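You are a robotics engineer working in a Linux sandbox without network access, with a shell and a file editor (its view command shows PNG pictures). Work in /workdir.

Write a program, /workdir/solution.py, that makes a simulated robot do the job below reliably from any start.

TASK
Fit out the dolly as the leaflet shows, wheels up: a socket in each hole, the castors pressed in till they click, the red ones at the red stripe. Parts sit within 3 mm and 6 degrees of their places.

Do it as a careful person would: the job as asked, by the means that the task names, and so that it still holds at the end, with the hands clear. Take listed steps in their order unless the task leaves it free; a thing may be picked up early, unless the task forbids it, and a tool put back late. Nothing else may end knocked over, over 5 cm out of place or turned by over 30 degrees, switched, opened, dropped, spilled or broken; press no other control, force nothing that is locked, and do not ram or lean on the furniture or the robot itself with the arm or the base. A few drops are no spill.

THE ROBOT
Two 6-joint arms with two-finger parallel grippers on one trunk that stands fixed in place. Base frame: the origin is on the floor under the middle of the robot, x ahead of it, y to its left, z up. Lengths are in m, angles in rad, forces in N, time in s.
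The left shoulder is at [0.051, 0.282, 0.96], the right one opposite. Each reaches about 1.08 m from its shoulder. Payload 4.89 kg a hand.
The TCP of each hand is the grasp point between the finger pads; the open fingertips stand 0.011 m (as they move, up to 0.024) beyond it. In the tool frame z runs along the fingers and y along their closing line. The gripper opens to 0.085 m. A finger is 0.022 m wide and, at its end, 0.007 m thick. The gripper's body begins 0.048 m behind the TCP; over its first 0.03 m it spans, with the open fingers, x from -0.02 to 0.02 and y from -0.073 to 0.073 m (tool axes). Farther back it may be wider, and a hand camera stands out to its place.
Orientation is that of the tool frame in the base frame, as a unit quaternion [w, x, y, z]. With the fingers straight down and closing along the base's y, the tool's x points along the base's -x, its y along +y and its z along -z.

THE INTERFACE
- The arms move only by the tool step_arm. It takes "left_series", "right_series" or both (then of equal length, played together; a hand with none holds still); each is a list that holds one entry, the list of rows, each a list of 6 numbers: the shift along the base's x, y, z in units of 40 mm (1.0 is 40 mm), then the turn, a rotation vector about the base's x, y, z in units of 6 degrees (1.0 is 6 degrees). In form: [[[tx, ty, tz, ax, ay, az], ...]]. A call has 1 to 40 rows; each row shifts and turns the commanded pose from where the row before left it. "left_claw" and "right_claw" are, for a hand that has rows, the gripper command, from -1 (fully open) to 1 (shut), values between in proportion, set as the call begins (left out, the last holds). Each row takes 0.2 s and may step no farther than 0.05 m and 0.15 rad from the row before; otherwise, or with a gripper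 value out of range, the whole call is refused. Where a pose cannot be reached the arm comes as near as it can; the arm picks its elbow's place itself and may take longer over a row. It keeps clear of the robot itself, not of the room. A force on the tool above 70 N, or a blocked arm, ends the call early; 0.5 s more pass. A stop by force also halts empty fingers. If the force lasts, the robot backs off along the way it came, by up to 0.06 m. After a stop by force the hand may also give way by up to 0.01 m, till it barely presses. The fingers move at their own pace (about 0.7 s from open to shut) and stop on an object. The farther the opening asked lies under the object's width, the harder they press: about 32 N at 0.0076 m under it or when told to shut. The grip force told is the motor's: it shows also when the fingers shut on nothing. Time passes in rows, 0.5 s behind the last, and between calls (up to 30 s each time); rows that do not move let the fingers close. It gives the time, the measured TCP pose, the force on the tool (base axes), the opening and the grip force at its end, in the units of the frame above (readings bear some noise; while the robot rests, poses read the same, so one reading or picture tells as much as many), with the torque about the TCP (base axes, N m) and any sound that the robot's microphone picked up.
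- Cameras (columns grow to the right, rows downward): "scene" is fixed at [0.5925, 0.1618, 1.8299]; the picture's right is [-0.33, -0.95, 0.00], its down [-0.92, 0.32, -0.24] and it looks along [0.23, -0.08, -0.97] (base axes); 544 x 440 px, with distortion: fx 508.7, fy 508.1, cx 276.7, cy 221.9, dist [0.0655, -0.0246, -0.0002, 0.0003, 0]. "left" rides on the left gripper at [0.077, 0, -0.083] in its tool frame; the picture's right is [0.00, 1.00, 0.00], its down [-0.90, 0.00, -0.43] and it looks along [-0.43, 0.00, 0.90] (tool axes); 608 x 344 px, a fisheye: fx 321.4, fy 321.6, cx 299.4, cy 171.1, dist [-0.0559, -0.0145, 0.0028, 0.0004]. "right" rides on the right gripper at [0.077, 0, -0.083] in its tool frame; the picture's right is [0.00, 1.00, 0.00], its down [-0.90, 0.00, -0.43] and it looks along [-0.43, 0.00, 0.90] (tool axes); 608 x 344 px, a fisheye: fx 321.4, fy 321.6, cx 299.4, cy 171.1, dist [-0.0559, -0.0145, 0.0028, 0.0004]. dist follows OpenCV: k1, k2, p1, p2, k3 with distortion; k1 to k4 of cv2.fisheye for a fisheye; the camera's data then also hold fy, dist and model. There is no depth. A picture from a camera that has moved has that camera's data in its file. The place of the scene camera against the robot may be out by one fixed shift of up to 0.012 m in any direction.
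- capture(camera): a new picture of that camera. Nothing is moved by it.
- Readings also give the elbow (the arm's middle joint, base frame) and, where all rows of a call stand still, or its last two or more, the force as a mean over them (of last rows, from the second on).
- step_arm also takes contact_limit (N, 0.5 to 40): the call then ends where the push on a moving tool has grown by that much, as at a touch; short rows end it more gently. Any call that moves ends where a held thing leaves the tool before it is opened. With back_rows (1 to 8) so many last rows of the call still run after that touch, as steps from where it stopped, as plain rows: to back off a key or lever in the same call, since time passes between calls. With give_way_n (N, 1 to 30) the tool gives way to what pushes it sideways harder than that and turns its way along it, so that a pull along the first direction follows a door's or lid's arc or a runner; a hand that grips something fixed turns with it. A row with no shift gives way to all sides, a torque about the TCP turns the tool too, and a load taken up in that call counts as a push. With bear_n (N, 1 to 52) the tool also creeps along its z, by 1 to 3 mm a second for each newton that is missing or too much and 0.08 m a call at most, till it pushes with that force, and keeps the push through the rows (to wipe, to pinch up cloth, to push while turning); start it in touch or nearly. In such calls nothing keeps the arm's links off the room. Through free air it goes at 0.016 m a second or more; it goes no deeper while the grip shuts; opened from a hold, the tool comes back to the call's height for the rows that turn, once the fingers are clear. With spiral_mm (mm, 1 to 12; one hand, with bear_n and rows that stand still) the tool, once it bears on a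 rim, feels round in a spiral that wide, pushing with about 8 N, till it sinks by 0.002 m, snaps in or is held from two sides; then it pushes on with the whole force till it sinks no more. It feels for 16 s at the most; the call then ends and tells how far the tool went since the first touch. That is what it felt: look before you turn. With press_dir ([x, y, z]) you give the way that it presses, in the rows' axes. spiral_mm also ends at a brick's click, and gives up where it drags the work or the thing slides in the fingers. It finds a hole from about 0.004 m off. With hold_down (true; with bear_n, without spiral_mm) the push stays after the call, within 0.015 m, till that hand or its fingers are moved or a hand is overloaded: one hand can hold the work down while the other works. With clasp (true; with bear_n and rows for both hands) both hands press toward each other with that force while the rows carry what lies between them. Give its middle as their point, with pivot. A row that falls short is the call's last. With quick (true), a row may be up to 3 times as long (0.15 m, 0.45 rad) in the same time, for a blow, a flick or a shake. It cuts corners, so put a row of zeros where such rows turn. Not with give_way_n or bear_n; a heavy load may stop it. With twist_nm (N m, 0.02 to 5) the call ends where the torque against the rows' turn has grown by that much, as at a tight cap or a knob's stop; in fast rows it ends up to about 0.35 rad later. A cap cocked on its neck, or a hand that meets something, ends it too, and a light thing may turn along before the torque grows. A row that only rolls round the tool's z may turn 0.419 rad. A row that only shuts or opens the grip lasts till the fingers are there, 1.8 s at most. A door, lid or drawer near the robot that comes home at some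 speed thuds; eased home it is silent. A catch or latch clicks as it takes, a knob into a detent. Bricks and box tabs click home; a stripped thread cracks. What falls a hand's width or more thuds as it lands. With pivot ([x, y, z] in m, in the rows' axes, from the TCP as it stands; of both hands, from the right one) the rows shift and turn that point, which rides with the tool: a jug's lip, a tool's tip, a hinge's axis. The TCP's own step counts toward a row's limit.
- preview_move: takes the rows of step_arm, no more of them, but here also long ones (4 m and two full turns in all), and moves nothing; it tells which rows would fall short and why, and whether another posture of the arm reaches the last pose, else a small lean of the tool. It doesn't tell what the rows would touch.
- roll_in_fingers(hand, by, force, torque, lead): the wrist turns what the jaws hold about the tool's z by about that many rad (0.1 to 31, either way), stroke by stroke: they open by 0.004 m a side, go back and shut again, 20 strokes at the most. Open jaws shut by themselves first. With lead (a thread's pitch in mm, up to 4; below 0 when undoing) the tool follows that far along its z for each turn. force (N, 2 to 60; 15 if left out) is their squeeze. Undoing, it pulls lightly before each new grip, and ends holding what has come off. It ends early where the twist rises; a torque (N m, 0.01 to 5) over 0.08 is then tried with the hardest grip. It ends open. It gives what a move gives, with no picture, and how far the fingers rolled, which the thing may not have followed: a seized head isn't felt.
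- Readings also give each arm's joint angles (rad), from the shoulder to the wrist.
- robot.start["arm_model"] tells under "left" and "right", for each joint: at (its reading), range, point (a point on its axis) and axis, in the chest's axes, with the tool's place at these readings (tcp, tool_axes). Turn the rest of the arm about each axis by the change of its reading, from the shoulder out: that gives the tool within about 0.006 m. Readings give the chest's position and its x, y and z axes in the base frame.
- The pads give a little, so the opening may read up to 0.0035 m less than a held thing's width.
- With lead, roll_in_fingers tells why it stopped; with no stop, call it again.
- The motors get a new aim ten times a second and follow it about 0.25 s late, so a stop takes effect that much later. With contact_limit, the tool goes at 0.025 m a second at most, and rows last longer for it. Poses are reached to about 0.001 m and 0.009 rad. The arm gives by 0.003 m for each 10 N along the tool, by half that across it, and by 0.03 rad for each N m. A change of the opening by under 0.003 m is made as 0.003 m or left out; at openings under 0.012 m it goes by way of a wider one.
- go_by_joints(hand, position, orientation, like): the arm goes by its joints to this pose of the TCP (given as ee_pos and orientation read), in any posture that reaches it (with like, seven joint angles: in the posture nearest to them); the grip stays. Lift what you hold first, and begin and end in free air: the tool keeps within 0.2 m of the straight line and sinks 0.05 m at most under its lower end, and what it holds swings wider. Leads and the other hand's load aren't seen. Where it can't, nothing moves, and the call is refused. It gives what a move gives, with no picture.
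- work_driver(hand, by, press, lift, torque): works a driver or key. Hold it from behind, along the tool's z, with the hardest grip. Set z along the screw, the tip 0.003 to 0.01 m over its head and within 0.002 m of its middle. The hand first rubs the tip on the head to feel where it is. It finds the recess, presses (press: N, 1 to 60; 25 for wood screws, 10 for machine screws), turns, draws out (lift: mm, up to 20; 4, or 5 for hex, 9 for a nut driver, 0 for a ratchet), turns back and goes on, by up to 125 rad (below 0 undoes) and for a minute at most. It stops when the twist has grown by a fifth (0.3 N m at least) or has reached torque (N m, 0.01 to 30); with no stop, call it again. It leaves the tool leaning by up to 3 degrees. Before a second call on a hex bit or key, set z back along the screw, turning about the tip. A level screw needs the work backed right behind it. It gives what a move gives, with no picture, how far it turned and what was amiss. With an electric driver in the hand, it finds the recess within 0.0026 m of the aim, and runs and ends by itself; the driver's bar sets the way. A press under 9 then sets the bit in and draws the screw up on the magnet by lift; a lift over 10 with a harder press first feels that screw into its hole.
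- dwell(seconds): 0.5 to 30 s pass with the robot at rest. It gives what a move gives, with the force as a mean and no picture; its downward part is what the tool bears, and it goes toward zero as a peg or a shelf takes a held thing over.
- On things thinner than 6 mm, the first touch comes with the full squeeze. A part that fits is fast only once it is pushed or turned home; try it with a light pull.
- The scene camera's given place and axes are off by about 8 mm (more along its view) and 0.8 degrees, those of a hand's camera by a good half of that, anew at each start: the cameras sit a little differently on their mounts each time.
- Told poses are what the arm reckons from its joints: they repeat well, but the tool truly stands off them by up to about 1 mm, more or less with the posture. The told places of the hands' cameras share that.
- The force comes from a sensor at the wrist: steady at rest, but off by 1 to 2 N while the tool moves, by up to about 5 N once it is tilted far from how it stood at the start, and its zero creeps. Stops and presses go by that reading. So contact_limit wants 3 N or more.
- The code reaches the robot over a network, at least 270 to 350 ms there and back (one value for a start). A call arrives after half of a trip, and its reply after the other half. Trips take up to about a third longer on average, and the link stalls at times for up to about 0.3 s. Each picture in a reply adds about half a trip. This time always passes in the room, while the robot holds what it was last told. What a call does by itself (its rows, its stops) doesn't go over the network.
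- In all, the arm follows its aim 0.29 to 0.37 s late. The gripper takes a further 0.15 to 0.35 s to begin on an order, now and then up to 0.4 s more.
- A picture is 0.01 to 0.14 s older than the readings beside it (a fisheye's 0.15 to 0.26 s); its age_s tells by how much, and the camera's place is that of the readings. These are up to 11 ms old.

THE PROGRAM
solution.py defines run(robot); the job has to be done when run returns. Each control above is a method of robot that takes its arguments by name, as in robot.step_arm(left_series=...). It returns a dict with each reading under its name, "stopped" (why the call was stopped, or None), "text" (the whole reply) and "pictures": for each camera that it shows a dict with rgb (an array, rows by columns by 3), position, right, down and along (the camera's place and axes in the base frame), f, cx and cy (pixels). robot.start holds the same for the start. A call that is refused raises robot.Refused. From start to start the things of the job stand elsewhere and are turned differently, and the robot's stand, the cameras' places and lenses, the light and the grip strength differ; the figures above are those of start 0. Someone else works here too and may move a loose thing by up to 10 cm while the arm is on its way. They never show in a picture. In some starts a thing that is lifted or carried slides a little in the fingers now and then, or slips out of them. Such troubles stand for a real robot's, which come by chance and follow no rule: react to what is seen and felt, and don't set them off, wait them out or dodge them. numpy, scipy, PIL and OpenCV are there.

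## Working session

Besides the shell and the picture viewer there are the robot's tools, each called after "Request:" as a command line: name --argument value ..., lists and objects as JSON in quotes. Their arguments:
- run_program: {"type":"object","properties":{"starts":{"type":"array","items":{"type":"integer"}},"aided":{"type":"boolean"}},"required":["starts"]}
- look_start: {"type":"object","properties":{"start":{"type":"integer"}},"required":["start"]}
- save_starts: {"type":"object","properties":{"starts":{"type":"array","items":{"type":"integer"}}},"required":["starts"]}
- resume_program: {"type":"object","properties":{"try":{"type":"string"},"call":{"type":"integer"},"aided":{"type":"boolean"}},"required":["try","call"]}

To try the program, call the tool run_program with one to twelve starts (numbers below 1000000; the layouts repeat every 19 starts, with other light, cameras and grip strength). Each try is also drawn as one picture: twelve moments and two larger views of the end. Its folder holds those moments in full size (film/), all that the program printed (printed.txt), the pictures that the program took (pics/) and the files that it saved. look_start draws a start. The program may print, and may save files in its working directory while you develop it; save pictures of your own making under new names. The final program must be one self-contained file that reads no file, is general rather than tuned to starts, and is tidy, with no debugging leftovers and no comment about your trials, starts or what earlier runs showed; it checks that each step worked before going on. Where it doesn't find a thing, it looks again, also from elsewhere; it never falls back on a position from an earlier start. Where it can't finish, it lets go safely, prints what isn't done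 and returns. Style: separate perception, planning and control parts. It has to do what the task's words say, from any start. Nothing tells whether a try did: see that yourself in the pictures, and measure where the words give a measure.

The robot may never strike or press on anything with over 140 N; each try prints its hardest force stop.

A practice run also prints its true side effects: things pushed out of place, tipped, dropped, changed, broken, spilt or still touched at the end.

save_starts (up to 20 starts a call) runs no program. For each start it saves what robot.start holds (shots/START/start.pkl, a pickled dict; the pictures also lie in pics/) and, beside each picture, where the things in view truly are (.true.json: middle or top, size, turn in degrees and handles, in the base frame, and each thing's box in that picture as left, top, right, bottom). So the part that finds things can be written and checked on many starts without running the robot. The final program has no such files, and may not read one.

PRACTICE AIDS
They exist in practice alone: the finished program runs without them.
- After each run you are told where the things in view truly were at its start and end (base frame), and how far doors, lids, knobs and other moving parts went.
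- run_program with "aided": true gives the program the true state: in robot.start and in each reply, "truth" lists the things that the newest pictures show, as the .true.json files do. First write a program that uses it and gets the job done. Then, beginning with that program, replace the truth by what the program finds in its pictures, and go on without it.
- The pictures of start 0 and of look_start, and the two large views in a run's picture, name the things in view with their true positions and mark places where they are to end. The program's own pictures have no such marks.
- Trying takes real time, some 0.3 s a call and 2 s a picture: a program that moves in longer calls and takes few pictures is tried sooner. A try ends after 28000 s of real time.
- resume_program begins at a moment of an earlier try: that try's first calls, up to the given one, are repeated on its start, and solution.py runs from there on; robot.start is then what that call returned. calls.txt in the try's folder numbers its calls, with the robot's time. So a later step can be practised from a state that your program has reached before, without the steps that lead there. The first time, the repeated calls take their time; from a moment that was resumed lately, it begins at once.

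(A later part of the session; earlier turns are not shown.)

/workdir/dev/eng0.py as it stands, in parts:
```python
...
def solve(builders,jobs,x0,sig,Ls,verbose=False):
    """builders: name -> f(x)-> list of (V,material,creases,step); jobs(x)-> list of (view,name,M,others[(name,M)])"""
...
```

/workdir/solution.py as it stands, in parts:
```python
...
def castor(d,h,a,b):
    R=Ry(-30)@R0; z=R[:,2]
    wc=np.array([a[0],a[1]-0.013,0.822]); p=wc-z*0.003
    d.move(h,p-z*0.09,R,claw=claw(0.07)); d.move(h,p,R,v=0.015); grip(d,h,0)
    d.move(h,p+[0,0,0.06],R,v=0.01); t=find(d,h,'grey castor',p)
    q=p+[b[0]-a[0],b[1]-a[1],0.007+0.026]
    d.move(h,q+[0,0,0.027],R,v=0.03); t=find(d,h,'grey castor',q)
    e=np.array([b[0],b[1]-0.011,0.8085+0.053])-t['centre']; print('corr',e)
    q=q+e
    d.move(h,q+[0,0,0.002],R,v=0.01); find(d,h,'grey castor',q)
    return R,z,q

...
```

View /workdir/v/a.png

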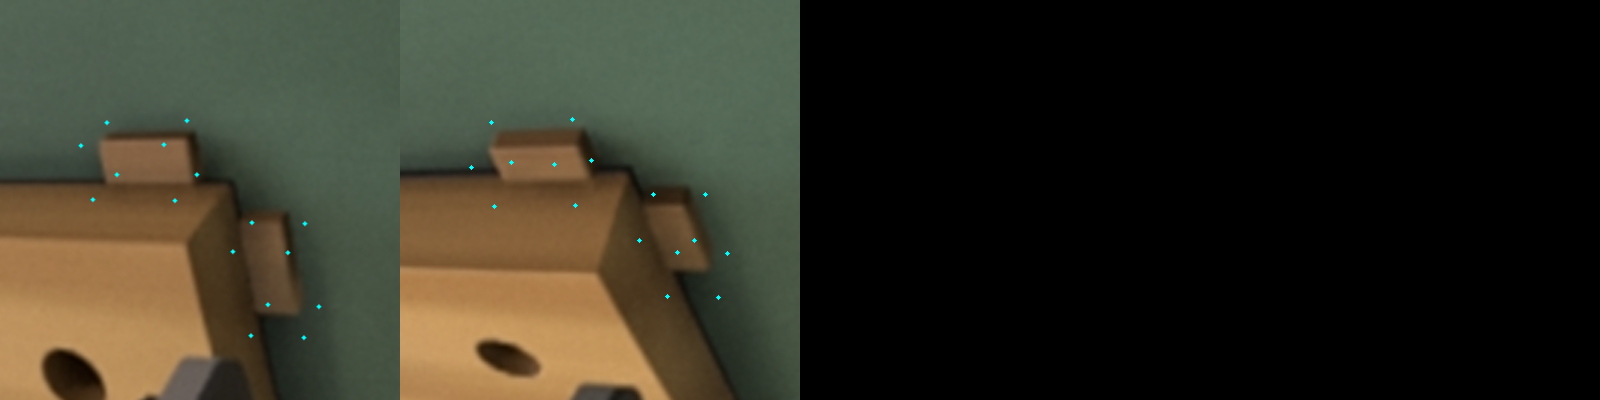

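```bash
mkdir -p /workdir/src; cd /workdir/src; cat > a_models.py <<'E'
"""Fit out the box dolly: a socket into each hole of the deck, then the grey and the red castors.

The file has five parts:
  models      the shapes of the board, the kit and the hand
  perception  finds the board and the parts in the pictures and measures their poses
  planning    kinematics, clearances, paths, and the grasps that bring a part to its place
  control     moves one arm
  the job     takes the leaflet's steps in their order and checks each of them

Lengths are in metres, angles in radians, forces in newtons. A pose is a 4 x 4 matrix.
"""
from dataclasses import dataclass, field
from functools import cached_property, lru_cache
from itertools import product

import cv2
import numpy as np
from scipy.spatial import ConvexHull, cKDTree
from scipy.spatial.transform import Rotation

# =====================================================================================
# Models
# =====================================================================================

X, Y, Z = np.eye(3)
DEGREE = np.pi / 180
RANDOM = np.random.default_rng(0)


def length(vectors):
    return np.sqrt((vectors * vectors).sum(-1))


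def unit(vectors):
    return vectors / np.maximum(length(vectors), 1e-12)[..., None]


def frame(rotation=np.eye(3), place=(0, 0, 0)):
    rotation, place = np.asarray(rotation), np.asarray(place)
    pose = np.zeros(np.broadcast_shapes(rotation.shape[:-2], place.shape[:-1]) + (4, 4))
    pose[..., :3, :3], pose[..., :3, 3], pose[..., 3, 3] = rotation, place, 1
    return pose


def shift(offset):
    return frame(place=offset)


def turn(axis, angle=1.0):
    """Turn about an axis through the origin; without an angle the axis is a rotation vector."""
    vectors = np.asarray(axis) * np.asarray(angle, float)[..., None]
    matrices = Rotation.from_rotvec(vectors.reshape(-1, 3)).as_matrix()
    return frame(matrices.reshape(vectors.shape + (3,)))


def twist(steps, centre=np.zeros(3)):
    """A shift (first three numbers) and a turn about the centre (last three)."""
    return shift(steps[..., :3] + centre) @ turn(steps[..., 3:]) @ shift(-centre)


def inverse(pose):
    back = np.swapaxes(pose[..., :3, :3], -1, -2)
    return frame(back, -(back @ pose[..., :3, 3:])[..., 0])


def moved(pose, points):
    """Points (n x 3) as one pose or each of many poses carries them."""
    return points @ np.swapaxes(pose[..., :3, :3], -1, -2) + pose[..., None, :3, 3]


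def spot(pose, point):
    """One point as one pose or each of many poses carries it."""
    return pose[..., :3, :3] @ point + pose[..., :3, 3]


def turn_between(first, second):
    """The rotation vector, in the outer frame, that turns the first pose like the second."""
    change = second[..., :3, :3] @ np.swapaxes(first[..., :3, :3], -1, -2)
    return Rotation.from_matrix(change.reshape(-1, 3, 3)).as_rotvec().reshape(change.shape[:-1])


def tilt(direction):
    return np.arccos(np.clip(direction[..., 2], -1, 1))


def even_points(count):
    """Points that cover the unit square evenly, however many of the first ones are taken."""
    return (0.5 + np.arange(count)[:, None] * np.array([0.75487767, 0.56984029])) % 1


def even_directions(count):
    height = 1 - (2 * np.arange(count) + 1) / count
    around = np.arange(count) * np.pi * (3 - np.sqrt(5))
    return np.c_[np.sqrt(1 - height ** 2)[:, None] * np.c_[np.cos(around), np.sin(around)], height]


def block(x, y, z):
    """An upright box, as its low and its high corner."""
    return np.sort([x, y, z], axis=1).T.astype(float)


def corners(box):
    return np.array(list(product(*box.T)))


def lathe(profile, sides, centre=(0, 0, 0), axis=2):
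    """Corners of a round body with the given (radius, height) rings."""
    around = np.arange(sides) * 2 * np.pi / sides
    rings = [np.c_[radius * np.cos(around), radius * np.sin(around), np.full(sides, height)]
             for radius, height in profile]
    return np.concatenate(rings)[:, [0, 1, 2] if axis == 2 else [0, 2, 1]] + centre


def prism(outline, across):
    return np.array([(x, y, z) for x, z in outline for y in across])


GREEN, WOOD, RED, GREY, DARK, STEEL, WHITE, HOLE, BENCH = range(9)


class Solid:
    """A convex piece of one colour, with sample points along its edges."""

    def __init__(self, points, colour, creased=True, spacing=0.002):
        hull = ConvexHull(points)
        self.corners, self.colour, self.faces = points, colour, points[hull.simplices]
        self.planes = np.unique(hull.equations.round(6) + 0.0, axis=0)
        self.middle = (points.min(0) + points.max(0)) / 2
        self.radius = length(points - self.middle).max()

        face, corner = np.nonzero(hull.neighbors > np.arange(len(self.faces))[:, None])
        sides = hull.equations[np.c_[face, hull.neighbors[face, corner]]]
        bend = (sides[:, 0, :3] * sides[:, 1, :3]).sum(1)
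        start = self.faces[face, (corner + 1) % 3]
        along = self.faces[face, (corner + 2) % 3] - start
        counts = np.maximum(1, np.round(length(along) / spacing)).astype(int) * (bend < 1 - 1e-6)
        edge = np.repeat(np.arange(len(counts)), counts)
        share = (np.arange(len(edge)) - (np.cumsum(counts) - counts)[edge] + 0.5) / counts[edge]
        self.edge_points = start[edge] + share[:, None] * along[edge]
        self.edge_tangents = unit(along[edge])
        self.edge_sides = sides[edge]
        self.edge_creased = (bend[edge] < 0.55) & creased

    def entry(self, origins, rays):
        """How far along its unit direction each ray enters; infinite where it misses."""
        reach = np.full(len(rays), np.inf)
        to_middle = self.middle - origins
        near = (to_middle ** 2).sum(-1) - (to_middle * rays).sum(-1) ** 2 < self.radius ** 2
        if near.any():
            origins = origins if origins.ndim == 1 else origins[near]
            slope = rays[near] @ self.planes[:, :3].T + 1e-12
            meeting = -(origins @ self.planes[:, :3].T + self.planes[:, 3]) / slope
            enter = np.where(slope < 0, meeting, -np.inf).max(1)
            leave = np.where(slope > 0, meeting, np.inf).min(1)
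            reach[near] = np.where((enter < leave) & (enter > 0), enter, np.inf)
        return reach


class Shape:
    """A rigid thing made of convex pieces."""

    SIGHT_DIRECTIONS = even_directions(240)
    SIGHT_POINTS = 240

    def __init__(self, solids):
        self.solids = solids
        self.corners = np.concatenate([solid.corners for solid in solids])
        self.middle = (self.corners.min(0) + self.corners.max(0)) / 2
        self.radius = length(self.corners - self.middle).max()
        self.edge_points = np.concatenate([solid.edge_points for solid in solids])
        self.edge_tangents = np.concatenate([solid.edge_tangents for solid in solids])
        self.edge_sides = np.concatenate([solid.edge_sides for solid in solids])
        self.edge_creased = np.concatenate([solid.edge_creased for solid in solids])

    def cast(self, origins, rays):
        """Distance to the first piece that each ray meets, and that piece's colour."""
        reach = np.array([solid.entry(origins, rays) for solid in self.solids])
        return reach.min(0), np.array([solid.colour for solid in self.solids])[reach.argmin(0)]

    def hides(self, eye, points):
        return self.cast(eye, unit(points - eye))[0] < length(points - eye) - 0.0005

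    def outline(self, eye):
        """Indices of the edge points that show as edges from there."""
        facing = self.edge_sides @ np.append(eye, 1) > 0
        shown = np.nonzero((facing[:, 0] != facing[:, 1]) | (facing[:, 0] & self.edge_creased))[0]
        return shown[~self.hides(eye, self.edge_points[shown])]

    @cached_property
    def skin(self):
        """Points about 4 mm apart that stand for the shape in checks of clearance."""
        points = self.edge_points[np.argsort(-length(self.edge_points - self.middle))]
        return points[np.unique(np.floor(points / 0.004), axis=0, return_index=True)[1]]

    @cached_property
    def sights(self):
        """For each sight direction: points spread over what shows, their colours, and its area."""
        points, colours, areas = [], [], []
        for direction in self.SIGHT_DIRECTIONS:
            axes = np.linalg.svd(direction[None])[2][1:]
            flat = self.corners @ axes.T
            size = np.ptp(flat, axis=0)
            origins = (flat.min(0) + even_points(4 * self.SIGHT_POINTS) * size) @ axes + direction
            reach, colour = self.cast(origins, np.broadcast_to(-direction, origins.shape))
            hits = np.nonzero(np.isfinite(reach))[0]
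            areas.append(size.prod() * len(hits) / len(origins))
            hits = np.resize(hits, self.SIGHT_POINTS)
            points.append(origins[hits] - reach[hits, None] * direction)
            colours.append(colour[hits])
        return np.array(points, np.float32), np.array(colours), np.array(areas)


def hole_mouth(centre, radius):
    return Solid(lathe([(radius, 0), (radius, 0.0001)], 24, centre), HOLE, False, 0.003)


# The board's frame: origin on the mat under the deck's middle, x to the right, y away from the
# robot. The deck's frame is the same, but with x toward the red stripe.
SIGNS = list(product((-1, 1), (1, -1)))
MAT_BLOCK = block((-0.43, 0.43), (-0.17, 0.17), (-0.012, 0))
DECK_BLOCK = block((-0.145, 0.145), (-0.1, 0.1), (0, 0.028))
STRIPE_BLOCK = block((0.122, 0.141), (-0.045, 0.045), (0.028, 0.0281))
RACK_BLOCKS = [block((side * (x - 0.022), side * (x + 0.022)), (-0.08, 0.07), (0, height))
               for x, height in ((0.215, 0.01), (0.31, 0.03)) for side in (-1, 1)]
STOP_BLOCKS = [block(sx * np.array(x), sy * np.array(y), (0, 0.005)) for sx, sy in SIGNS
               for x, y in (((0.114, 0.136), (0.101, 0.111)), ((0.146, 0.156), (0.069, 0.091)))]
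DECK_HOLES = np.array([(0.108 * sx, 0.066 * sy, 0.028) for sx, sy in SIGNS])
SOCKET_RACK_HOLES = np.array([(0.215 * sx, 0.045 * sy - 0.005, 0.01) for sx, sy in SIGNS])
CASTOR_RACK_HOLES = np.array([(0.31 * sx, 0.045 * sy - 0.005, 0.03) for sx, sy in SIGNS])
BENCH_BLOCK = block((-0.65, 0.57), (-0.205, 0.7), (-0.7, -0.012))
KEEP_OUT_BLOCKS = [block((-0.3, 0.3), (0.19, 0.5), (-0.1, 0.28)),  # the leaflet's stand
                   block((-0.65, 0.6), (0.34, 0.7), (-0.1, 0.12)),  # stores at the back
                   block((-1.0, -0.64), (-1.0, 1.0), (-0.7, 1.5))]  # the wall beside the bench

BOARD = Shape([Solid(corners(MAT_BLOCK), GREEN, spacing=0.01)]
              + [Solid(corners(box), WOOD, spacing=0.005) for box in RACK_BLOCKS + STOP_BLOCKS]
              + [hole_mouth(centre, 0.0083) for centre in SOCKET_RACK_HOLES]
              + [hole_mouth(centre, 0.0052) for centre in CASTOR_RACK_HOLES])
DECK = Shape([Solid(corners(DECK_BLOCK), WOOD, spacing=0.005),
              Solid(corners(STRIPE_BLOCK), RED, False, 0.004)]
             + [hole_mouth(centre, 0.0078) for centre in DECK_HOLES])

# A part's frame: origin on the face that it sits on, z up. A castor's wheel trails along x.
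FLANGE_RADIUS, FLANGE_HEIGHT, BODY_RADIUS, BODY_LENGTH = 0.014, 0.009, 0.0075, 0.021
WHEEL_CENTRE, WHEEL_RADIUS = np.array([0.013, 0, 0.04]), 0.025
FORK_WIDTH, STEM_LENGTH = 0.032, 0.0265


def socket_shape():
    return Shape([
        Solid(lathe([(FLANGE_RADIUS, 0), (FLANGE_RADIUS, FLANGE_HEIGHT)], 40), WHITE),
        Solid(lathe([(BODY_RADIUS, -BODY_LENGTH), (BODY_RADIUS, 0.001)], 24), WHITE),
        hole_mouth((0, 0, FLANGE_HEIGHT), 0.0062)])


def castor_shape(colour):
    tyre = [(WHEEL_RADIUS - inset, side * half) for side in (-1, 1)
            for inset, half in ((0.002, 0.01), (0.0006, 0.0094), (0, 0.008))]
    stem = [(0.005, 0.001)] + [(radius, rise - STEM_LENGTH) for radius, rise in
                               ((0.005, 0.005), (0.0043, 0.0024), (0.0022, 0.0005), (0.0005, 0))]
    fork = [(-0.0136, 0.009), (0.0157, 0.009), (0.0217, 0.0423), (0.0169, 0.0479), (0.0069, 0.0469)]
    lever = [(0.0153, 0.008), (0.0147, 0.012), (0.0492, 0.0172), (0.0498, 0.0132)]
    solids = [Solid(lathe(tyre, 40, WHEEL_CENTRE, axis=1), colour, False),
              Solid(lathe([(0.016, -0.0106), (0.016, 0.0106)], 32, WHEEL_CENTRE, axis=1), DARK),
              Solid(lathe([(0.016, 0.0027), (0.016, 0.009)], 32), STEEL),
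              Solid(lathe([(0.0124, 0), (0.0124, 0.0035)], 32), STEEL, False),
              Solid(lathe(stem, 20), STEEL, False)]
    solids += [Solid(prism(fork, side * (FORK_WIDTH / 2 - np.array([0, 0.002]))), STEEL, False)
               for side in (-1, 1)]
    if colour == RED:
        solids.append(Solid(prism(lever, (-0.0087, 0.0087)), RED))
    return Shape(solids)


@dataclass(frozen=True, eq=False)
class Kind:
    """A kind of part: its mark is the colour, and the centre the point, that it is spotted by."""
    name: str
    count: int
    shape: Shape
    mark: int
    centre: np.ndarray
    shank: float


SOCKET = Kind("socket", 4, socket_shape(), WHITE, FLANGE_HEIGHT / 2 * Z, BODY_LENGTH)
GREY_CASTOR = Kind("grey castor", 2, castor_shape(GREY), GREY, WHEEL_CENTRE, STEM_LENGTH)
RED_CASTOR = Kind("red castor", 2, castor_shape(RED), RED, WHEEL_CENTRE, STEM_LENGTH)


@dataclass(eq=False)
class Part:
    """One part of the kit, with the views that show it where it is now."""
    kind: Kind
    pose: np.ndarray
    views: list = field(default_factory=list)

    @property
    def centre(self):
        return spot(self.pose, self.kind.centre)


# The hand, in the tool's frame.
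WIDE_OPEN = 0.085
CAMERA_MOUNT = frame(unit(np.array([[0, 1, 0], [-0.9028, 0, -0.43], [-0.43, 0, 0.9028]])).T,
                     (0.077, 0, -0.083))


def fingertip(opening):
    """How far beyond the tool's origin the fingers end; they swing forward as they shut."""
    return np.sqrt(0.0575 ** 2 - (opening / 2 - 0.0055) ** 2) - 0.033


@lru_cache(maxsize=None)
def hand_blocks(millimetres):
    """Boxes round the +y half of the hand at that opening, the pad first."""
    y, z = millimetres / 2000, fingertip(millimetres / 1000)
    return np.array([block((-0.011, 0.011), (y, y + 0.007), (z - 0.0375, z)),
                     block((-0.009, 0.009), (y + 0.005, y + 0.0135), (z - 0.04, z - 0.006)),
                     block((-0.015, 0.015), (y, y + 0.031), (z - 0.056, z - 0.037)),
                     block((-0.02, 0.02), (0, max(0.065, y + 0.031)), (-0.1, z - 0.052)),
                     block((-0.038, 0.038), (0, 0.038), (-0.2, -0.098)),
                     block((0.038, 0.096), (0, 0.015), (-0.12, -0.078)),
                     block((-0.054, -0.03), (0, 0.015), (-0.117, -0.079))])


def both_halves(boxes):
    return [corners(box) * (1, side, 1) for box in boxes for side in (-1, 1)]


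@lru_cache(maxsize=None)
def pad_shape(millimetres):
    return Shape([Solid(points, GREY) for points in both_halves(hand_blocks(millimetres)[:1])])


@lru_cache(maxsize=None)
def finger_shape(millimetres):
    """All that the fingers may cover in their own camera's picture."""
    margin = np.array([[-0.0015, -0.0005, 0], [0.0015, 0.002, 0.0015]])
    boxes = hand_blocks(millimetres)[:4] + margin
    return Shape([Solid(points, DARK, spacing=0.1) for points in both_halves(boxes)])
E
cat > c_planning.py <<'E'


# =====================================================================================
# Planning
# =====================================================================================

def ramp(value, free, full):
    """0 up to `free`, 1 at `full`, rising with the square between and beyond."""
    return np.maximum((value - free) / (full - free), 0) ** 2


class Chain:
    """Kinematics of one arm: a turret, three parallel joints, and a wrist of two.

    The right arm is the mirror image of the left one.
    """

    UPPER_ARM, FOREARM, OFFSET, WRIST, HAND = 0.425, 0.392, 0.134, 0.1, 0.242

    def __init__(self, start, side):
        model = start["arm_model"][side]
        chest = frame(np.array(start["chest axes"]).T, start["chest position"])
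        self.side = side
        self.sign = 1 if side == "left" else -1
        self.mirror = np.diag([1.0, self.sign, 1, 1])
        self.foot = shift(spot(chest, np.array(model["point"][0]))) @ self.mirror
        self.limits = np.delete(model["range"], 2, axis=0)

    def joints(self, tools):
        """Joint angles with the elbow up; beyond its reach the arm is given as stretched."""
        local = inverse(self.foot) @ tools @ self.mirror
        wrist = spot(local, -self.HAND * Z)
        span = np.maximum(length(wrist[..., :2]), self.OFFSET)
        heading = np.arctan2(wrist[..., 1], wrist[..., 0]) + np.arcsin(self.OFFSET / span)
        local = turn(Z, -heading) @ local
        along = local[..., :3, 2]
        pitch = np.arctan2(-along[..., 0], -along[..., 2])
        swing = np.arcsin(np.clip(along[..., 1], -1, 1))
        link = turn(Y, pitch)[..., :3, 0]
        roll = np.arctan2((local[..., :3, 1] * link).sum(-1), -(local[..., :3, 0] * link).sum(-1))
        end = spot(local, -self.HAND * Z) - self.WRIST * link
        square = end[..., 0] ** 2 + end[..., 2] ** 2 - self.UPPER_ARM ** 2 - self.FOREARM ** 2
        elbow = np.arccos(np.clip(square / (2 * self.UPPER_ARM * self.FOREARM), -1, 1))
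        shoulder = np.arctan2(end[..., 0], end[..., 2]) - np.arctan2(
            self.FOREARM * np.sin(elbow), self.UPPER_ARM + self.FOREARM * np.cos(elbow))
        return np.stack([-heading, shoulder, elbow, shoulder + elbow - pitch,
                         swing + np.pi / 2, -roll], -1)

    def links(self, joints):
        """Poses at the elbow, at the forearm's end, at the wrist's middle, and of the tool."""
        turret, shoulder, elbow, bend, swing, roll = np.moveaxis(joints, -1, 0)
        upper = self.foot @ turn(Z, -turret) @ turn(Y, shoulder) @ shift(self.UPPER_ARM * Z)
        fore = upper @ turn(Y, elbow) @ shift(self.FOREARM * Z)
        wrist = fore @ turn(Y, -bend) @ shift((self.WRIST, -self.OFFSET, 0))
        tool = (wrist @ turn(X, swing - np.pi / 2) @ turn(Z, roll) @ turn(Y, np.pi)
                @ shift(self.HAND * Z) @ self.mirror)
        return upper, fore, wrist, tool

    def balls(self, joints):
        """Middles of balls, ARM_RADIUS large, that stand for the arm behind the hand."""
        upper, fore, wrist, _ = self.links(joints)
        return np.stack([spot(upper, -0.04 * Y), spot(upper, -0.13 * Y),
                         spot(fore, -self.FOREARM / 2 * Z), spot(fore, 0 * Z),
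                         spot(wrist, -self.WRIST * X), spot(wrist, 0 * Z)], -2)

    def strain(self, joints):
        """How awkward a posture is; infinite where the arm could not be trusted to get there."""
        room = np.minimum(joints - self.limits[:, 0], self.limits[:, 1] - joints).min(-1)
        elbow, swing = joints[..., 2], np.abs(joints[..., 4] - np.pi / 2)
        cost = ramp(elbow, 0.9, 0.35) + ramp(swing, 0.8, 1.15) + ramp(room, 0.2, 0.05)
        return np.where((elbow > 0.3) & (swing < 1.2) & (room > 0.04), cost, np.inf)
E
cat > ../build.sh <<'E'
#!/bin/sh
# joins the modules into solution.py; extra files given as arguments are appended
cd /workdir
cat src/[a-e]_*.py > dev/sol.py
cat dev/sol.py "$@" > solution.py
E
chmod +x ../build.sh; cd ..; cat src/[a-e]_*.py > dev/sol.py; python3 - <<'E'
import sys,time; sys.path.insert(0,'dev')
t=time.time()
from sol import *
print(time.time()-t)
import pickle
np.set_printoptions(suppress=True,precision=3)
for f in ('runs/003_start0/log.pkl','runs/008_start9/log.pkl'):
  log=pickle.load(open(f,'rb')); st=pickle.load(open('shots/0/start.pkl','rb'))
  for e in log[::5]:
    s=e['state']; h=e['cam']
    if h=='scene': continue
    q=s[h+'_orientation']; T=frame(Rotation.from_quat(q,scalar_first=True).as_matrix(),s[h+'_ee_pos'])
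    c=Chain(st,h); j=c.joints(T); print(h,j-np.delete(s[h+'_joint angles'],2),np.abs(c.links(j)[3]-T).max().round(6), c.balls(j)[0]-s[h+'_elbow'],c.strain(j))
t=time.time()
for k in (SOCKET,GREY_CASTOR,RED_CASTOR): print(k.shape.sights[0].shape,len(k.shape.skin),len(k.shape.edge_points),time.time()-t)
E
```

```text
0.4453713893890381
left [-0.  0.  0.  0. -0. -0.] 0.0 [ 0.001 -0.033 -0.   ] 0.0
left [-0.001 -0.     0.     0.001  0.    -0.001] 0.0 [ 0.    -0.033  0.   ] 0.0
left [-0.001 -0.    -0.     0.001  0.001  0.   ] 0.0 [ 0.001 -0.033  0.   ] 0.0
right [ 0.001  0.    -0.002 -0.003  0.    -0.002] 0.0 [ 0.001  0.033 -0.   ] 0.0
right [-0.     0.001 -0.002 -0.001  0.001 -0.001] 0.0 [ 0.002  0.032 -0.   ] 0.5185631794870228
right [-0.     0.001 -0.002 -0.     0.001 -0.001] 0.0 [ 0.002  0.032 -0.   ] 0.5185631794870228
left [ 0.001 -0.003  0.005  0.004  0.001  0.001] 0.0 [-0.007 -0.033  0.001] 0.0862521160107262
left [ 0.     0.001 -0.002 -0.002  0.001  0.001] 0.0 [-0.01  -0.031  0.   ] 0.0
left [ 0.    -0.002  0.002 -0.     0.001  0.002] 0.0 [-0.011 -0.031  0.   ] 0.0
left [ 0.001 -0.002  0.004  0.001 -0.001 -0.001] 0.0 [-0.011 -0.031  0.001] 0.0
left [-0.    -0.003  0.003  0.002 -0.    -0.001] 0.0 [-0.011 -0.031  0.   ] 0.0
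(240, 240, 3) 172 624 0.14285016059875488
(240, 240, 3) 700 2434 0.595970630645752
(240, 240, 3) 744 2546 1.0362558364868164
```

```bash
cd /workdir/src; cat >> c_planning.py <<'E'

    def can_follow(self, joints):
        inside = (joints > self.limits[:, 0] + 0.01) & (joints < self.limits[:, 1] - 0.01)
        smooth = np.abs(np.diff(joints, axis=0)).max() < 0.5
        return smooth and inside[1:].all() and joints[1:, 2].min() > 0.2


def box_gaps(points, boxes):
    """Signed distance of each point from each box."""
    beyond = np.maximum(boxes[:, 0] - points[..., None, :], points[..., None, :] - boxes[:, 1])
    return length(np.maximum(beyond, 0)) + np.minimum(beyond.max(-1), 0)


class Room:
    """What the arm has to keep off. Gaps wider than FAR are given as FAR."""

    FAR, ARM_RADIUS = 0.02, 0.07
    BLOCKS = np.array([BENCH_BLOCK, MAT_BLOCK, DECK_BLOCK]
                      + RACK_BLOCKS + STOP_BLOCKS + KEEP_OUT_BLOCKS)
    RIMS = np.concatenate([solid.edge_points[solid.edge_points[:, 2] > 0.004]
                           for solid in BOARD.solids + DECK.solids if solid.colour == WOOD])

    def __init__(self, board, parts):
        self.board, self.to_board = board, inverse(board)
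        skins = [moved(part.pose, part.kind.shape.skin) for part in parts]
        self.points = np.concatenate([moved(board, self.RIMS)] + skins)
        self.tree = cKDTree(self.points)

    def block_gaps(self, poses, points):
        """For each pose, the least gap between the points that it carries and the fixed things."""
        placed = moved(self.to_board @ poses, points)
        low, high = placed.min((0, 1)) - self.FAR, placed.max((0, 1)) + self.FAR
        near = ((self.BLOCKS[:, 0] < high) & (self.BLOCKS[:, 1] > low)).all(1)
        return box_gaps(placed, self.BLOCKS[near]).min((1, 2), initial=self.FAR)

    def hand_gaps(self, tools, opening):
        boxes = hand_blocks(round(opening * 1000))
        gaps = self.block_gaps(tools, np.concatenate(both_halves(boxes)))
        middles = spot(tools, -0.07 * Z)
        reach = 0.16 + length(middles - middles.mean(0)).max()
        local = moved(inverse(tools), self.points[length(self.points - middles.mean(0)) < reach])
        local[..., 1] = np.abs(local[..., 1])
        low, high = boxes[:, 0].min(0) - self.FAR, boxes[:, 1].max(0) + self.FAR
        tool, point = np.nonzero(((local > low) & (local < high)).all(-1))
        np.minimum.at(gaps, tool, box_gaps(local[tool, point], boxes).min(1))
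        return gaps

    def arm_gaps(self, chain, joints):
        balls = chain.balls(joints)
        fixed = box_gaps(moved(self.to_board, balls), self.BLOCKS).min(-1)
        loose = self.tree.query(balls, distance_upper_bound=self.ARM_RADIUS + self.FAR)[0]
        return np.minimum(np.minimum(fixed, loose).min(-1) - self.ARM_RADIUS, self.FAR)

    def part_gaps(self, kind, poses):
        points = kind.shape.skin[::3]
        loose = self.tree.query(moved(poses, points), distance_upper_bound=self.FAR)[0]
        return np.minimum(self.block_gaps(poses, points), loose.min(-1))


def line(first, last, count=12):
    """Poses along the straight way from one pose to another."""
    share = np.linspace(0, 1, count)
    rotation = turn(turn_between(first, last), share)[:, :3, :3] @ first[:3, :3]
    return frame(rotation, first[:3, 3] + share[:, None] * (last[:3, 3] - first[:3, 3]))


def path_gaps(chain, room, path, opening, load=None):
    """Gaps along a path, or None if the arm cannot follow it. A load is (kind, pose in tool)."""
    joints = chain.joints(path)
    if not chain.can_follow(joints):
        return None
    gaps = np.minimum(room.hand_gaps(path, opening), room.arm_gaps(chain, joints))
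    if load is not None:
        gaps = np.minimum(gaps, room.part_gaps(load[0], path @ load[1]))
    return gaps


def find_path(chain, room, start, goal, opening, load=None):
    """The lowest roomy way between two poses: up, across as the joints would turn, and down."""
    best, best_gap = None, 0.002
    for rise, straight in product((0, 0.025, 0.05, 0.08, 0.12, 0.17), (True, False)):
        ends = np.array([start, goal])
        ends[:, 2, 3] = np.maximum(ends[:, 2, 3], ends[:, 2, 3].min() + rise)
        across = chain.links(np.linspace(*chain.joints(ends), 48))[3]
        if straight:
            across[:, :3, :3] = np.concatenate([ends[:1], across[1:-1], ends[1:]])[:, :3, :3]
            across[:, :3, 3] = np.linspace(*ends[:, :3, 3], len(across))
        path = np.concatenate([line(start, ends[0], 4), across, line(ends[1], goal, 4)])
        gaps = path_gaps(chain, room, path, opening, load)
        if gaps is None:
            continue
        from_ends = np.minimum(length(path[:, :3, 3] - start[:3, 3]) + Room.FAR - gaps[0],
                               length(path[:, :3, 3] - goal[:3, 3]) + Room.FAR - gaps[-1])
        allowance = np.maximum(Room.FAR - gaps[[0, -1]].min() - from_ends / 3, 0)
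        gap = (gaps + allowance).min()
        if gap > best_gap:
            best, best_gap = path, gap
        if gap > 0.9 * Room.FAR:
            break
    return best


# The tool pointing down with its camera on the robot's side, in the board's frame.
POINTING_DOWN = frame(np.array([-Y, -X, -Z]).T)


def viewpoints(chain, room, target, distance, lean, roll):
    """Free poses from which the camera sees the target, those most like the wish first.

    The wish is the tool's lean away from the robot and its roll, both in degrees.
    """
    changes = np.array(list(product((0, 12, 24, 36, -12), (0, 15, -15), (0, 25, -25))))
    leans, sways, rolls = ((changes + (lean, 0, roll * chain.sign)) * DEGREE).T
    tools = room.board @ turn(X, leans) @ turn(Y, sways) @ POINTING_DOWN @ turn(Z, rolls)
    aim = spot(CAMERA_MOUNT, distance * unit(Z - 0.08 * Y))
    tools[:, :3, 3] += target - spot(tools, aim)
    joints = chain.joints(tools)
    costs = length(changes / (20, 20, 40)) + chain.strain(joints)
    gaps = np.minimum(room.hand_gaps(tools, WIDE_OPEN), room.arm_gaps(chain, joints))
    return [tools[k] for k in np.argsort(costs) if np.isfinite(costs[k]) and gaps[k] >= Room.FAR]


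def resting_pose(chain):
    """Fingers down, drawn back from the bench on the arm's own side."""
    return frame(np.diag([-1.0, 1, -1]), (0.42, 0.3 * chain.sign, 1.06))
E
cat > d_control.py <<'E'


# =====================================================================================
# Control
# =====================================================================================

class Arm:
    """One arm with its hand and camera. Moves give True if they ran to their end."""

    ROW_SHIFT, ROW_TURN, MOST_ROWS = 0.04, 6 * DEGREE, 40
    STILL = [0.0] * 6

    def __init__(self, robot, side):
        self.robot, self.side = robot, side
        self.chain = Chain(robot.start, side)
        self.camera = Camera(robot.start["pictures"][side])
        self.sounds = []
        self.take_readings(robot.start)

    def take_readings(self, reply):
        w, x, y, z = reply[f"{self.side}_orientation"]
        rotation = Rotation.from_quat([x, y, z, w]).as_matrix()
        self.pose = frame(rotation, reply[f"{self.side}_ee_pos"])
        self.force = np.array(reply[f"{self.side}_contact_force"])
        self.opening = float(np.clip(reply[f"{self.side}_grip_width"], 0, WIDE_OPEN))
        self.sounds += [text for text in reply["text"].splitlines() if text.startswith("heard")]

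    def heard(self, word):
        return any(word in sound for sound in self.sounds)

    def play(self, rows, opening=None, **options):
        if opening is not None:
            options[f"{self.side}_claw"] = float(np.clip(1 - 2 * opening / WIDE_OPEN, -1, 1))
        for first in range(0, len(rows), self.MOST_ROWS):
            series = {f"{self.side}_series": [rows[first:first + self.MOST_ROWS]]}
            reply = self.robot.step_arm(**series, **options)
            self.take_readings(reply)
            if reply["stopped"]:
                return False
        return True

    def follow(self, path, stride=0.035, swing=0.13, **options):
        """Go along the poses, by at most `stride` and `swing` a row, easing in and out."""
        path = np.concatenate([self.pose[None], path])
        effort = np.maximum(length(np.diff(path[:, :3, 3], axis=0)) / stride,
                            length(turn_between(path[:-1], path[1:])) / swing) + 1e-9
        marks = np.r_[0, np.cumsum(effort)]
        pace = np.r_[0.4, np.ones(max(int(np.ceil(marks[-1] - 0.8)), 0)), 0.4]
        index = np.interp(np.r_[0, np.cumsum(pace)] / pace.sum() * marks[-1], marks,
                          np.arange(len(path)))
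        before = np.minimum(index.astype(int), len(path) - 2)
        first, last, share = path[before], path[before + 1], index - before
        poses = turn(turn_between(first, last), share) @ first
        places = first[:, :3, 3] + share[:, None] * (last[:, :3, 3] - first[:, :3, 3])
        rows = np.c_[np.diff(places, axis=0) / self.ROW_SHIFT,
                     turn_between(poses[:-1], poses[1:]) / self.ROW_TURN]
        return self.play(rows.tolist() + [self.STILL] * 2, **options)

    def go(self, pose, **options):
        return self.follow(pose[None], **options)

    def is_at(self, pose):
        return (length(self.pose[:3, 3] - pose[:3, 3]) < 0.004
                and length(turn_between(self.pose, pose)) < 2 * DEGREE)

    def grip(self, opening):
        self.play([self.STILL] * 4, opening)

    def view(self):
        picture = self.robot.capture(camera=self.side)["pictures"][self.side]
        return View(self.camera, picture, self.pose[:3, 3], self.opening)
E
cat > b_perception.py <<'E'


# =====================================================================================
# Perception
# =====================================================================================

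class Camera:
    """A lens and, for a hand's camera, its best known place on the tool."""

    def __init__(self, picture):
        self.focal = np.array([picture["f"], picture["fy"]], np.float32)
        self.middle = np.array([picture["cx"], picture["cy"]], np.float32)
        self.size = np.array(picture["rgb"].shape[1::-1])
        self.fisheye = picture["model"] == "fisheye"
        self.bend = [float(k) for k in picture["dist"]]
        self.mount = CAMERA_MOUNT

    def spread(self, angle):
        """How far from the middle, in focal lengths, a ray at that angle to the axis lands."""
        k = self.bend
        if self.fisheye:
            square = angle * angle
            return angle * (1 + square * (k[0] + square * (k[1] + square * (k[2] + square * k[3]))))
        square = np.tan(angle) ** 2
        return np.tan(angle) * (1 + square * (k[0] + square * (k[1] + square * k[4])))

    def pixels(self, points):
        aside = np.hypot(points[..., 0], points[..., 1]) + 1e-9
        angle = np.minimum(np.arctan2(aside, points[..., 2]), 1.4 if self.fisheye else 0.8)
        return points[..., :2] * (self.spread(angle) / aside)[..., None] * self.focal + self.middle

    def covers(self, pixels, margin):
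        return ((pixels > margin) & (pixels < self.size - 1 - margin)).all(-1)

    @cached_property
    def rays(self):
        """The direction of every pixel, row after row."""
        rows, columns = np.indices(self.size[::-1]).reshape(2, -1)
        flat = (np.c_[columns, rows] - self.middle) / self.focal
        angles = np.linspace(0, 1.4, 700)
        angle = np.interp(length(flat), self.spread(angles), angles)
        return np.c_[unit(flat) * np.sin(angle)[:, None], np.cos(angle)]


def sample(image, pixels):
    """An image's values between its pixels; zero outside."""
    pixels = pixels.astype(np.float32).reshape(-1, pixels.shape[-2], 2)
    strips = [cv2.remap(image, pixels[first:first + 30000], None, cv2.INTER_LINEAR)
              for first in range(0, len(pixels), 30000)]
    return np.concatenate(strips)


class View:
    """A picture with the pose of the tool that carried its camera: as told, and as found."""

    def __init__(self, camera, picture, tool_place=None, opening=WIDE_OPEN):
        u, _, vt = np.linalg.svd(np.array([picture[axis] for axis in ("right", "down", "along")]).T)
        self.told = frame(u @ vt, picture["position"]) @ inverse(CAMERA_MOUNT)
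        if tool_place is not None:
            self.told[:3, 3] = tool_place
        self.camera, self.tool, self.millimetres = camera, self.told, round(opening * 1000)
        self.rgb = picture["rgb"]

    @property
    def pose(self):
        return self.tool @ self.camera.mount

    @cached_property
    def tones(self):
        return cv2.GaussianBlur(np.sqrt(self.rgb.astype(np.float32) / 255), (0, 0), 0.6)

    @cached_property
    def greenness(self):
        """1 on the mat, -1 on other things."""
        red, green, blue = cv2.split(cv2.GaussianBlur(self.rgb.astype(np.float32), (0, 0), 0.8) + 6)
        return np.clip((green / np.maximum(red, blue) - 1.08) / 0.07, -1, 1)

    def pixels(self, points):
        return self.camera.pixels(moved(inverse(self.pose), points))

    def shown_edges(self, shape, pose, screens):
        """Indices of the shape's edge points in this picture; screens are (shape, pose) pairs."""
        eye = self.pose[:3, 3]
        shown = shape.outline(spot(inverse(pose), eye))
        shown = shown[self.camera.covers(self.pixels(moved(pose, shape.edge_points[shown])), 7)]
        if shape is not pad_shape(self.millimetres):
            screens = [*screens, (finger_shape(self.millimetres), self.tool)]
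        for screen, screen_pose in screens:
            if screen is not shape or not np.allclose(screen_pose, pose, atol=0.02):
                back = inverse(screen_pose)
                shown = shown[~screen.hides(spot(back, eye),
                                            moved(back @ pose, shape.edge_points[shown]))]
        return shown

    def match_edges(self, points, tangents, reach, image):
        """Look across each edge (in the camera's frame) for the picture's edge within `reach`.

        Gives the directions across, the distances in pixels, and how clear each edge is (0 to 1).
        """
        pixels = self.camera.pixels(points)
        along = unit(self.camera.pixels(points + 1e-4 * tangents) - pixels)
        across = along[:, ::-1] * (-1, 1)
        steps = np.arange(-reach - 1, reach + 1.1, 0.5)
        tracks = pixels[:, None] + steps[:, None] * across[:, None]
        profile = np.mean([sample(image, tracks + k * along[:, None]) for k in (-1, 0, 1)], 0)
        slope = length((profile[:, 2:] - profile[:, :-2]).reshape(len(points), len(steps) - 2, -1))
        peak = (slope[:, 1:-1] >= slope[:, 2:]) & (slope[:, 1:-1] > slope[:, :-2])
        merit = peak * np.minimum(slope[:, 1:-1], 0.08) * np.exp(-(steps[2:-2] / reach) ** 2)
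        best, every = merit.argmax(1), np.arange(len(points))
        before, top, after = (slope[every, best + k] for k in range(3))
        between = 0.25 * (before - after) / np.minimum(before - 2 * top + after, -1e-9)
        clearness = np.clip((top - 0.012) / 0.04, 0, 1) * peak.any(1)
        return across, steps[2:-2][best] + np.clip(between, -0.5, 0.5), clearness


def fit_edges(targets, arrange, spread, reaches, screens=(), green_only=False):
    """Find the numbers, expected within `spread` of zero, that lay the shapes on their edges.

    Targets are (view, shape) pairs; arrange(numbers) gives each shape's pose in its camera's frame.
    Returns the numbers and, per target, the count of edge points shown and of those borne out.
    """
    spread = np.maximum(spread, 1e-7)
    numbers = np.zeros(len(spread))
    for reach in reaches:
        poses = arrange(numbers)
        rates = np.array([arrange(numbers + 1e-6 * step) - poses
                          for step in np.eye(len(spread))])[:, :, :3] / 1e-6
        rows, misses, weights = [np.zeros((0, len(spread)))], [[]], [[]]
        counts = np.zeros(len(targets), int)
        for k, ((view, shape), pose) in enumerate(zip(targets, poses)):
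            shown = view.shown_edges(shape, view.pose @ pose, screens)
            counts[k] = len(shown)
            if not len(shown):
                continue
            points = moved(pose, shape.edge_points[shown])
            image = view.greenness / 10 if green_only else view.tones
            across, miss, clearness = view.match_edges(
                points, shape.edge_tangents[shown] @ pose[:3, :3].T, reach, image)
            drifts = view.camera.pixels(points + 1e-5 * np.eye(3)[:, None])
            pull = ((drifts - view.camera.pixels(points)) * across).sum(-1).T / 1e-5
            levers = pull[:, :, None] * np.c_[shape.edge_points[shown], np.ones(len(shown))][:, None]
            rows.append(levers.reshape(-1, 12) @ rates[:, k].reshape(-1, 12).T)
            misses.append(miss)
            weights.append(clearness)
        rows, misses, weights = map(np.concatenate, (rows, misses, weights))
        step = np.zeros(len(spread))
        for _ in range(8):
            trust = weights / (1 + (3 * (misses - rows @ step) / reach) ** 2) ** 2
            normal = rows.T @ (rows * trust[:, None]) + np.diag(spread ** -2.0)
            step = np.linalg.solve(normal, rows.T @ (trust * misses) - numbers / spread ** 2)
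        numbers = numbers + step
    support = np.sqrt(weights) * np.exp(-(misses - rows @ step) ** 2)
    owner = np.repeat(np.arange(len(targets)), counts)
    return numbers, counts, np.bincount(owner, support, len(targets))


def climb(score, poses, spread, rounds, centre=np.zeros(3), brood=24):
    """Random hill climbing of many poses at once. Rounds are (size of step, poses kept)."""
    for scale, kept in rounds:
        steps = RANDOM.normal(size=(len(poses), brood, 6)) * spread * scale
        steps *= np.linspace(0, 1.3, brood)[:, None]
        tried = poses[:, None] @ twist(steps, centre)
        marks = score(tried.reshape(-1, 4, 4), scale).reshape(len(poses), brood)
        order = np.argsort(-marks.max(1))[:kept]
        poses, marks = tried[order, marks[order].argmax(1)], marks[order].max(1)
    return poses, marks


def find_board(views):
    """The board's rough pose from where the pictures are green, and how well they agree."""
    grid = np.array(list(product(np.arange(-0.465, 0.47, 0.015), np.arange(-0.205, 0.21, 0.015))))
    reach, colour = Shape(BOARD.solids + DECK.solids).cast(
        np.c_[grid, np.ones(len(grid))], np.broadcast_to(-Z, (len(grid), 3)))
    points = np.c_[grid, np.where(np.isfinite(reach), 1 - reach, 0)].astype(np.float32)
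    signs = np.where(np.isfinite(reach) & (colour == GREEN), 1.0, -1.0)

    def score(poses, scale):
        chosen = slice(None, None, 5 if scale > 0.3 else 1)
        total = 0
        for view in views:
            local = moved((inverse(view.pose) @ poses).astype(np.float32), points[chosen])
            image = cv2.GaussianBlur(view.greenness, (0, 0), 1 + 8 * scale)
            total = total + sample(image, view.camera.pixels(local)) @ signs[chosen]
        return total / len(signs[chosen]) / len(views)

    guesses = np.array(list(product(np.arange(0.6, 1.11, 0.1), np.arange(-0.3, 0.31, 0.1),
                                    (0.65, 0.75, 0.85), np.array([-120, -90, -60]) * DEGREE)))
    poses = shift(guesses[:, :3]) @ turn(Z, guesses[:, 3])
    poses = poses[np.argsort(-score(poses, 1))[:30]]
    rounds = [(1, 20), (1, 14), (0.7, 10), (0.5, 8), (0.35, 4), (0.25, 3), (0.15, 2)]
    rounds += [(0.1, 1), (0.07, 1), (0.05, 1), (0.03, 1)]
    poses, marks = climb(score, poses, np.array([0.04, 0.04, 0.04, 0, 0, 0.12]), rounds)
    return poses[0], marks[0]


def find_deck(views, board):
    """The deck's pose in its stops: the way round that puts the stripe where red shows."""
    def redness(pose):
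        points = moved(pose, np.linspace(*(STRIPE_BLOCK.mean(0) + np.outer((-1, 1), 0.04 * Y)), 9))
        tones = np.concatenate([sample(view.tones, view.pixels(points))[0] for view in views])
        return (tones[:, 0] + tones[:, 2] - 2 * tones[:, 1]).sum()
    return max([board, board @ turn(Z, np.pi)], key=redness)


TOOL_SPREAD = np.array([0.0006] * 3 + [0.0012] * 3)
DECK_SPREAD = np.array([0.0007, 0.0007, 0, 0, 0, 0.005])


def calibrate(views, board, deck):
    """Measure the board, the deck and the cameras' mounts together, and correct the views.

    Returns the two poses and the share of their edges that the pictures bear out.
    """
    cameras = list(dict.fromkeys(view.camera for view in views))
    stages = [(True, (14, 10, 6), 0.02), (False, (5, 3), 0.005), (False, (5, 3, 2, 2), 0.002)]
    for stage, (green_only, reaches, doubt) in enumerate(stages):
        with_pads = stage == len(stages) - 1

        def unpack(numbers):
            steps = twist(numbers.reshape(-1, 6))
            mounts = {camera: camera.mount @ step for camera, step in zip(cameras, steps[2:])}
            tools = [view.told @ step for view, step in zip(views, steps[2 + len(cameras):])]
            return board @ steps[0], board @ steps[0] @ inverse(board) @ deck @ steps[1], mounts, tools

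        def arrange(numbers):
            new_board, new_deck, mounts, tools = unpack(numbers)
            back = inverse(np.array([mounts[view.camera] for view in views]))
            seen = back @ inverse(np.array(tools))
            return np.concatenate([seen @ new_board, seen @ new_deck] + [back] * with_pads)

        targets = [(view, shape) for shape in (BOARD, DECK) for view in views]
        targets += [(view, pad_shape(view.millimetres)) for view in views] * with_pads
        spread = np.concatenate([doubt * np.array([1, 1, 1, 0, 0, 2]), DECK_SPREAD * with_pads]
                                + [np.full(6, min(doubt, 0.006))] * len(cameras)
                                + [TOOL_SPREAD] * len(views))
        numbers, shown, borne = fit_edges(targets, arrange, spread, reaches,
                                          [(BOARD, board), (DECK, deck)], green_only)
        board, deck, mounts, tools = unpack(numbers)
        for camera in cameras:
            camera.mount = mounts[camera]
    for view, tool in zip(views, tools):
        view.tool = tool
    return board, deck, borne[:2 * len(views)].sum() / max(shown[:2 * len(views)].sum(), 1)
E
cd ..; ./build.sh; cat > dev/t_board.py <<'E'
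import sys,time,pickle; sys.path.insert(0,'/workdir/dev')
from sol import *
np.set_printoptions(suppress=True,precision=3)
deck={0:(.855,.1),1:(.905,-.05),2:(.855,.05),3:(.805,0),4:(.805,.05),5:(.805,.1),6:(.805,0),7:(.805,.15),8:(.805,.05),9:(.805,0),10:(.905,.1),11:(.805,-.05),12:(.805,-.05),13:(.805,.05),14:(.805,.05),15:(.855,0),16:(.805,.05),17:(.805,.15),18:(.805,.05)}
if __name__=='__main__':
  for s in list(range(22))+[34,36,55,1000,54321,999983]:
    st=pickle.load(open(f'shots/{s}/start.pkl','rb')); t=time.time()
    V=[View(Camera(p),p) for p in st['pictures'].values()]
    B,m=find_board(V); print(s,(B[:3,3]-(*deck[s%19],0.752))*1000,np.degrees(np.arctan2(B[1,0],B[0,0])).round(1),m.round(2),round(time.time()-t,1),find_deck(V,B)[1,0].round())
E
python3 dev/t_board.py
```

```text
0 [0.059 2.642 1.237] -90.2 0.59 0.2 -1.0
1 [ 0.826 -2.568 -3.52 ] -90.4 0.51 0.2 -1.0
2 [-0.908  2.111  2.764] -89.9 0.54 0.2 -1.0
3 [ 1.497  1.986 -1.409] -90.3 0.6 0.2 -1.0
4 [2.564 4.734 2.523] -90.2 0.56 0.2 -1.0
5 [  6.309 -10.778   1.023] -89.8 0.51 0.2 -1.0
6 [ 0.693 -7.314  2.044] -90.0 0.64 0.2 -1.0
7 [-1.922  0.167  4.554] -90.2 0.61 0.2 -1.0
8 [-6.437  1.023  0.901] -90.2 0.56 0.2 -1.0
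9 [-0.273 -0.833  4.269] -90.3 0.56 0.2 -1.0
10 [-0.842 -2.46   5.027] -90.5 0.58 0.2 -1.0
11 [ 3.776  3.025 -0.838] -90.1 0.5 0.2 -1.0
12 [-11.544  -2.145   6.194] -90.3 0.62 0.2 -1.0
13 [-0.562  1.569  4.531] -89.5 0.6 0.2 -1.0
14 [-1.369 -1.319  1.834] -90.4 0.57 0.2 -1.0
15 [0.461 3.242 1.304] -89.8 0.48 0.2 -1.0
16 [ 3.808 -1.708  1.955] -90.4 0.55 0.2 -1.0
17 [-6.9    0.653 -0.716] -89.7 0.47 0.2 -1.0
18 [-1.72  -0.801  0.035] -90.0 0.46 0.2 -1.0
19 [-8.502 -2.558  9.003] -90.5 0.55 0.2 -1.0
20 [ 9.099  8.699 -2.835] -90.1 0.31 0.2 -1.0
21 [-0.168  4.885 -1.45 ] -89.9 0.45 0.2 -1.0
34 [ 0.078 -2.579  2.762] -89.8 0.56 0.2 -1.0
36 [-8.214 -6.354  9.596] -90.0 0.62 0.2 -1.0
55 [-2.773  2.463  6.949] -90.6 0.6 0.2 -1.0
1000 [-7.89  -2.927 -0.926] -90.4 0.55 0.2 -1.0
54321 [-6.56   1.137  3.887] -90.1 0.64 0.2 -1.0
999983 [-9.558  7.032 16.156] -89.9 0.59 0.2 -1.0
```

```bash
cd /workdir; cat > dev/collect.py <<'E'

import pickle, time
SURVEY = [(0.3, -0.02, 0.32, 0, 0), (0.3, 0, 0.31, 0, 90), (0.27, 0, 0.3, 20, 155), (0.28, 0, 0.31, 0, -90), (0.08, 0, 0.3, 15, 0)]
def run(robot):
    views = [View(Camera(p), p) for p in robot.start["pictures"].values()]
    board, mark = find_board(views)
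    room = Room(board, [])
    log = []
    arms = [Arm(robot, side) for side in ("left", "right")]
    for arm in arms:
        path = find_path(arm.chain, room, arm.pose, resting_pose(arm.chain), WIDE_OPEN)
        print('rest', path is not None and arm.follow(path), arm.is_at(resting_pose(arm.chain)))
    for arm in arms:
        for x, y, distance, lean, roll in SURVEY:
            for pose in viewpoints(arm.chain, room, spot(board, np.array([-x * arm.chain.sign, y, 0.01])), distance, lean, roll):
                path = find_path(arm.chain, room, arm.pose, pose, WIDE_OPEN)
                if path is not None:
                    ok = arm.follow(path)
                    print(arm.side, lean, roll, ok, arm.is_at(pose), np.round(tilt(-pose[:3, 2]) / DEGREE), np.round(arm.chain.joints(pose), 2))
                    reply = robot.capture(camera=arm.side)
                    log.append(dict(side=arm.side, picture=reply["pictures"][arm.side], place=arm.pose[:3, 3], opening=arm.opening, truth=reply.get("truth")))
                    break
        arm.follow(find_path(arm.chain, room, arm.pose, resting_pose(arm.chain), WIDE_OPEN))
    pickle.dump(dict(start=robot.start, views=log), open("survey.pkl", "wb"))
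E
./build.sh dev/collect.py
```

```text
(no output)
```

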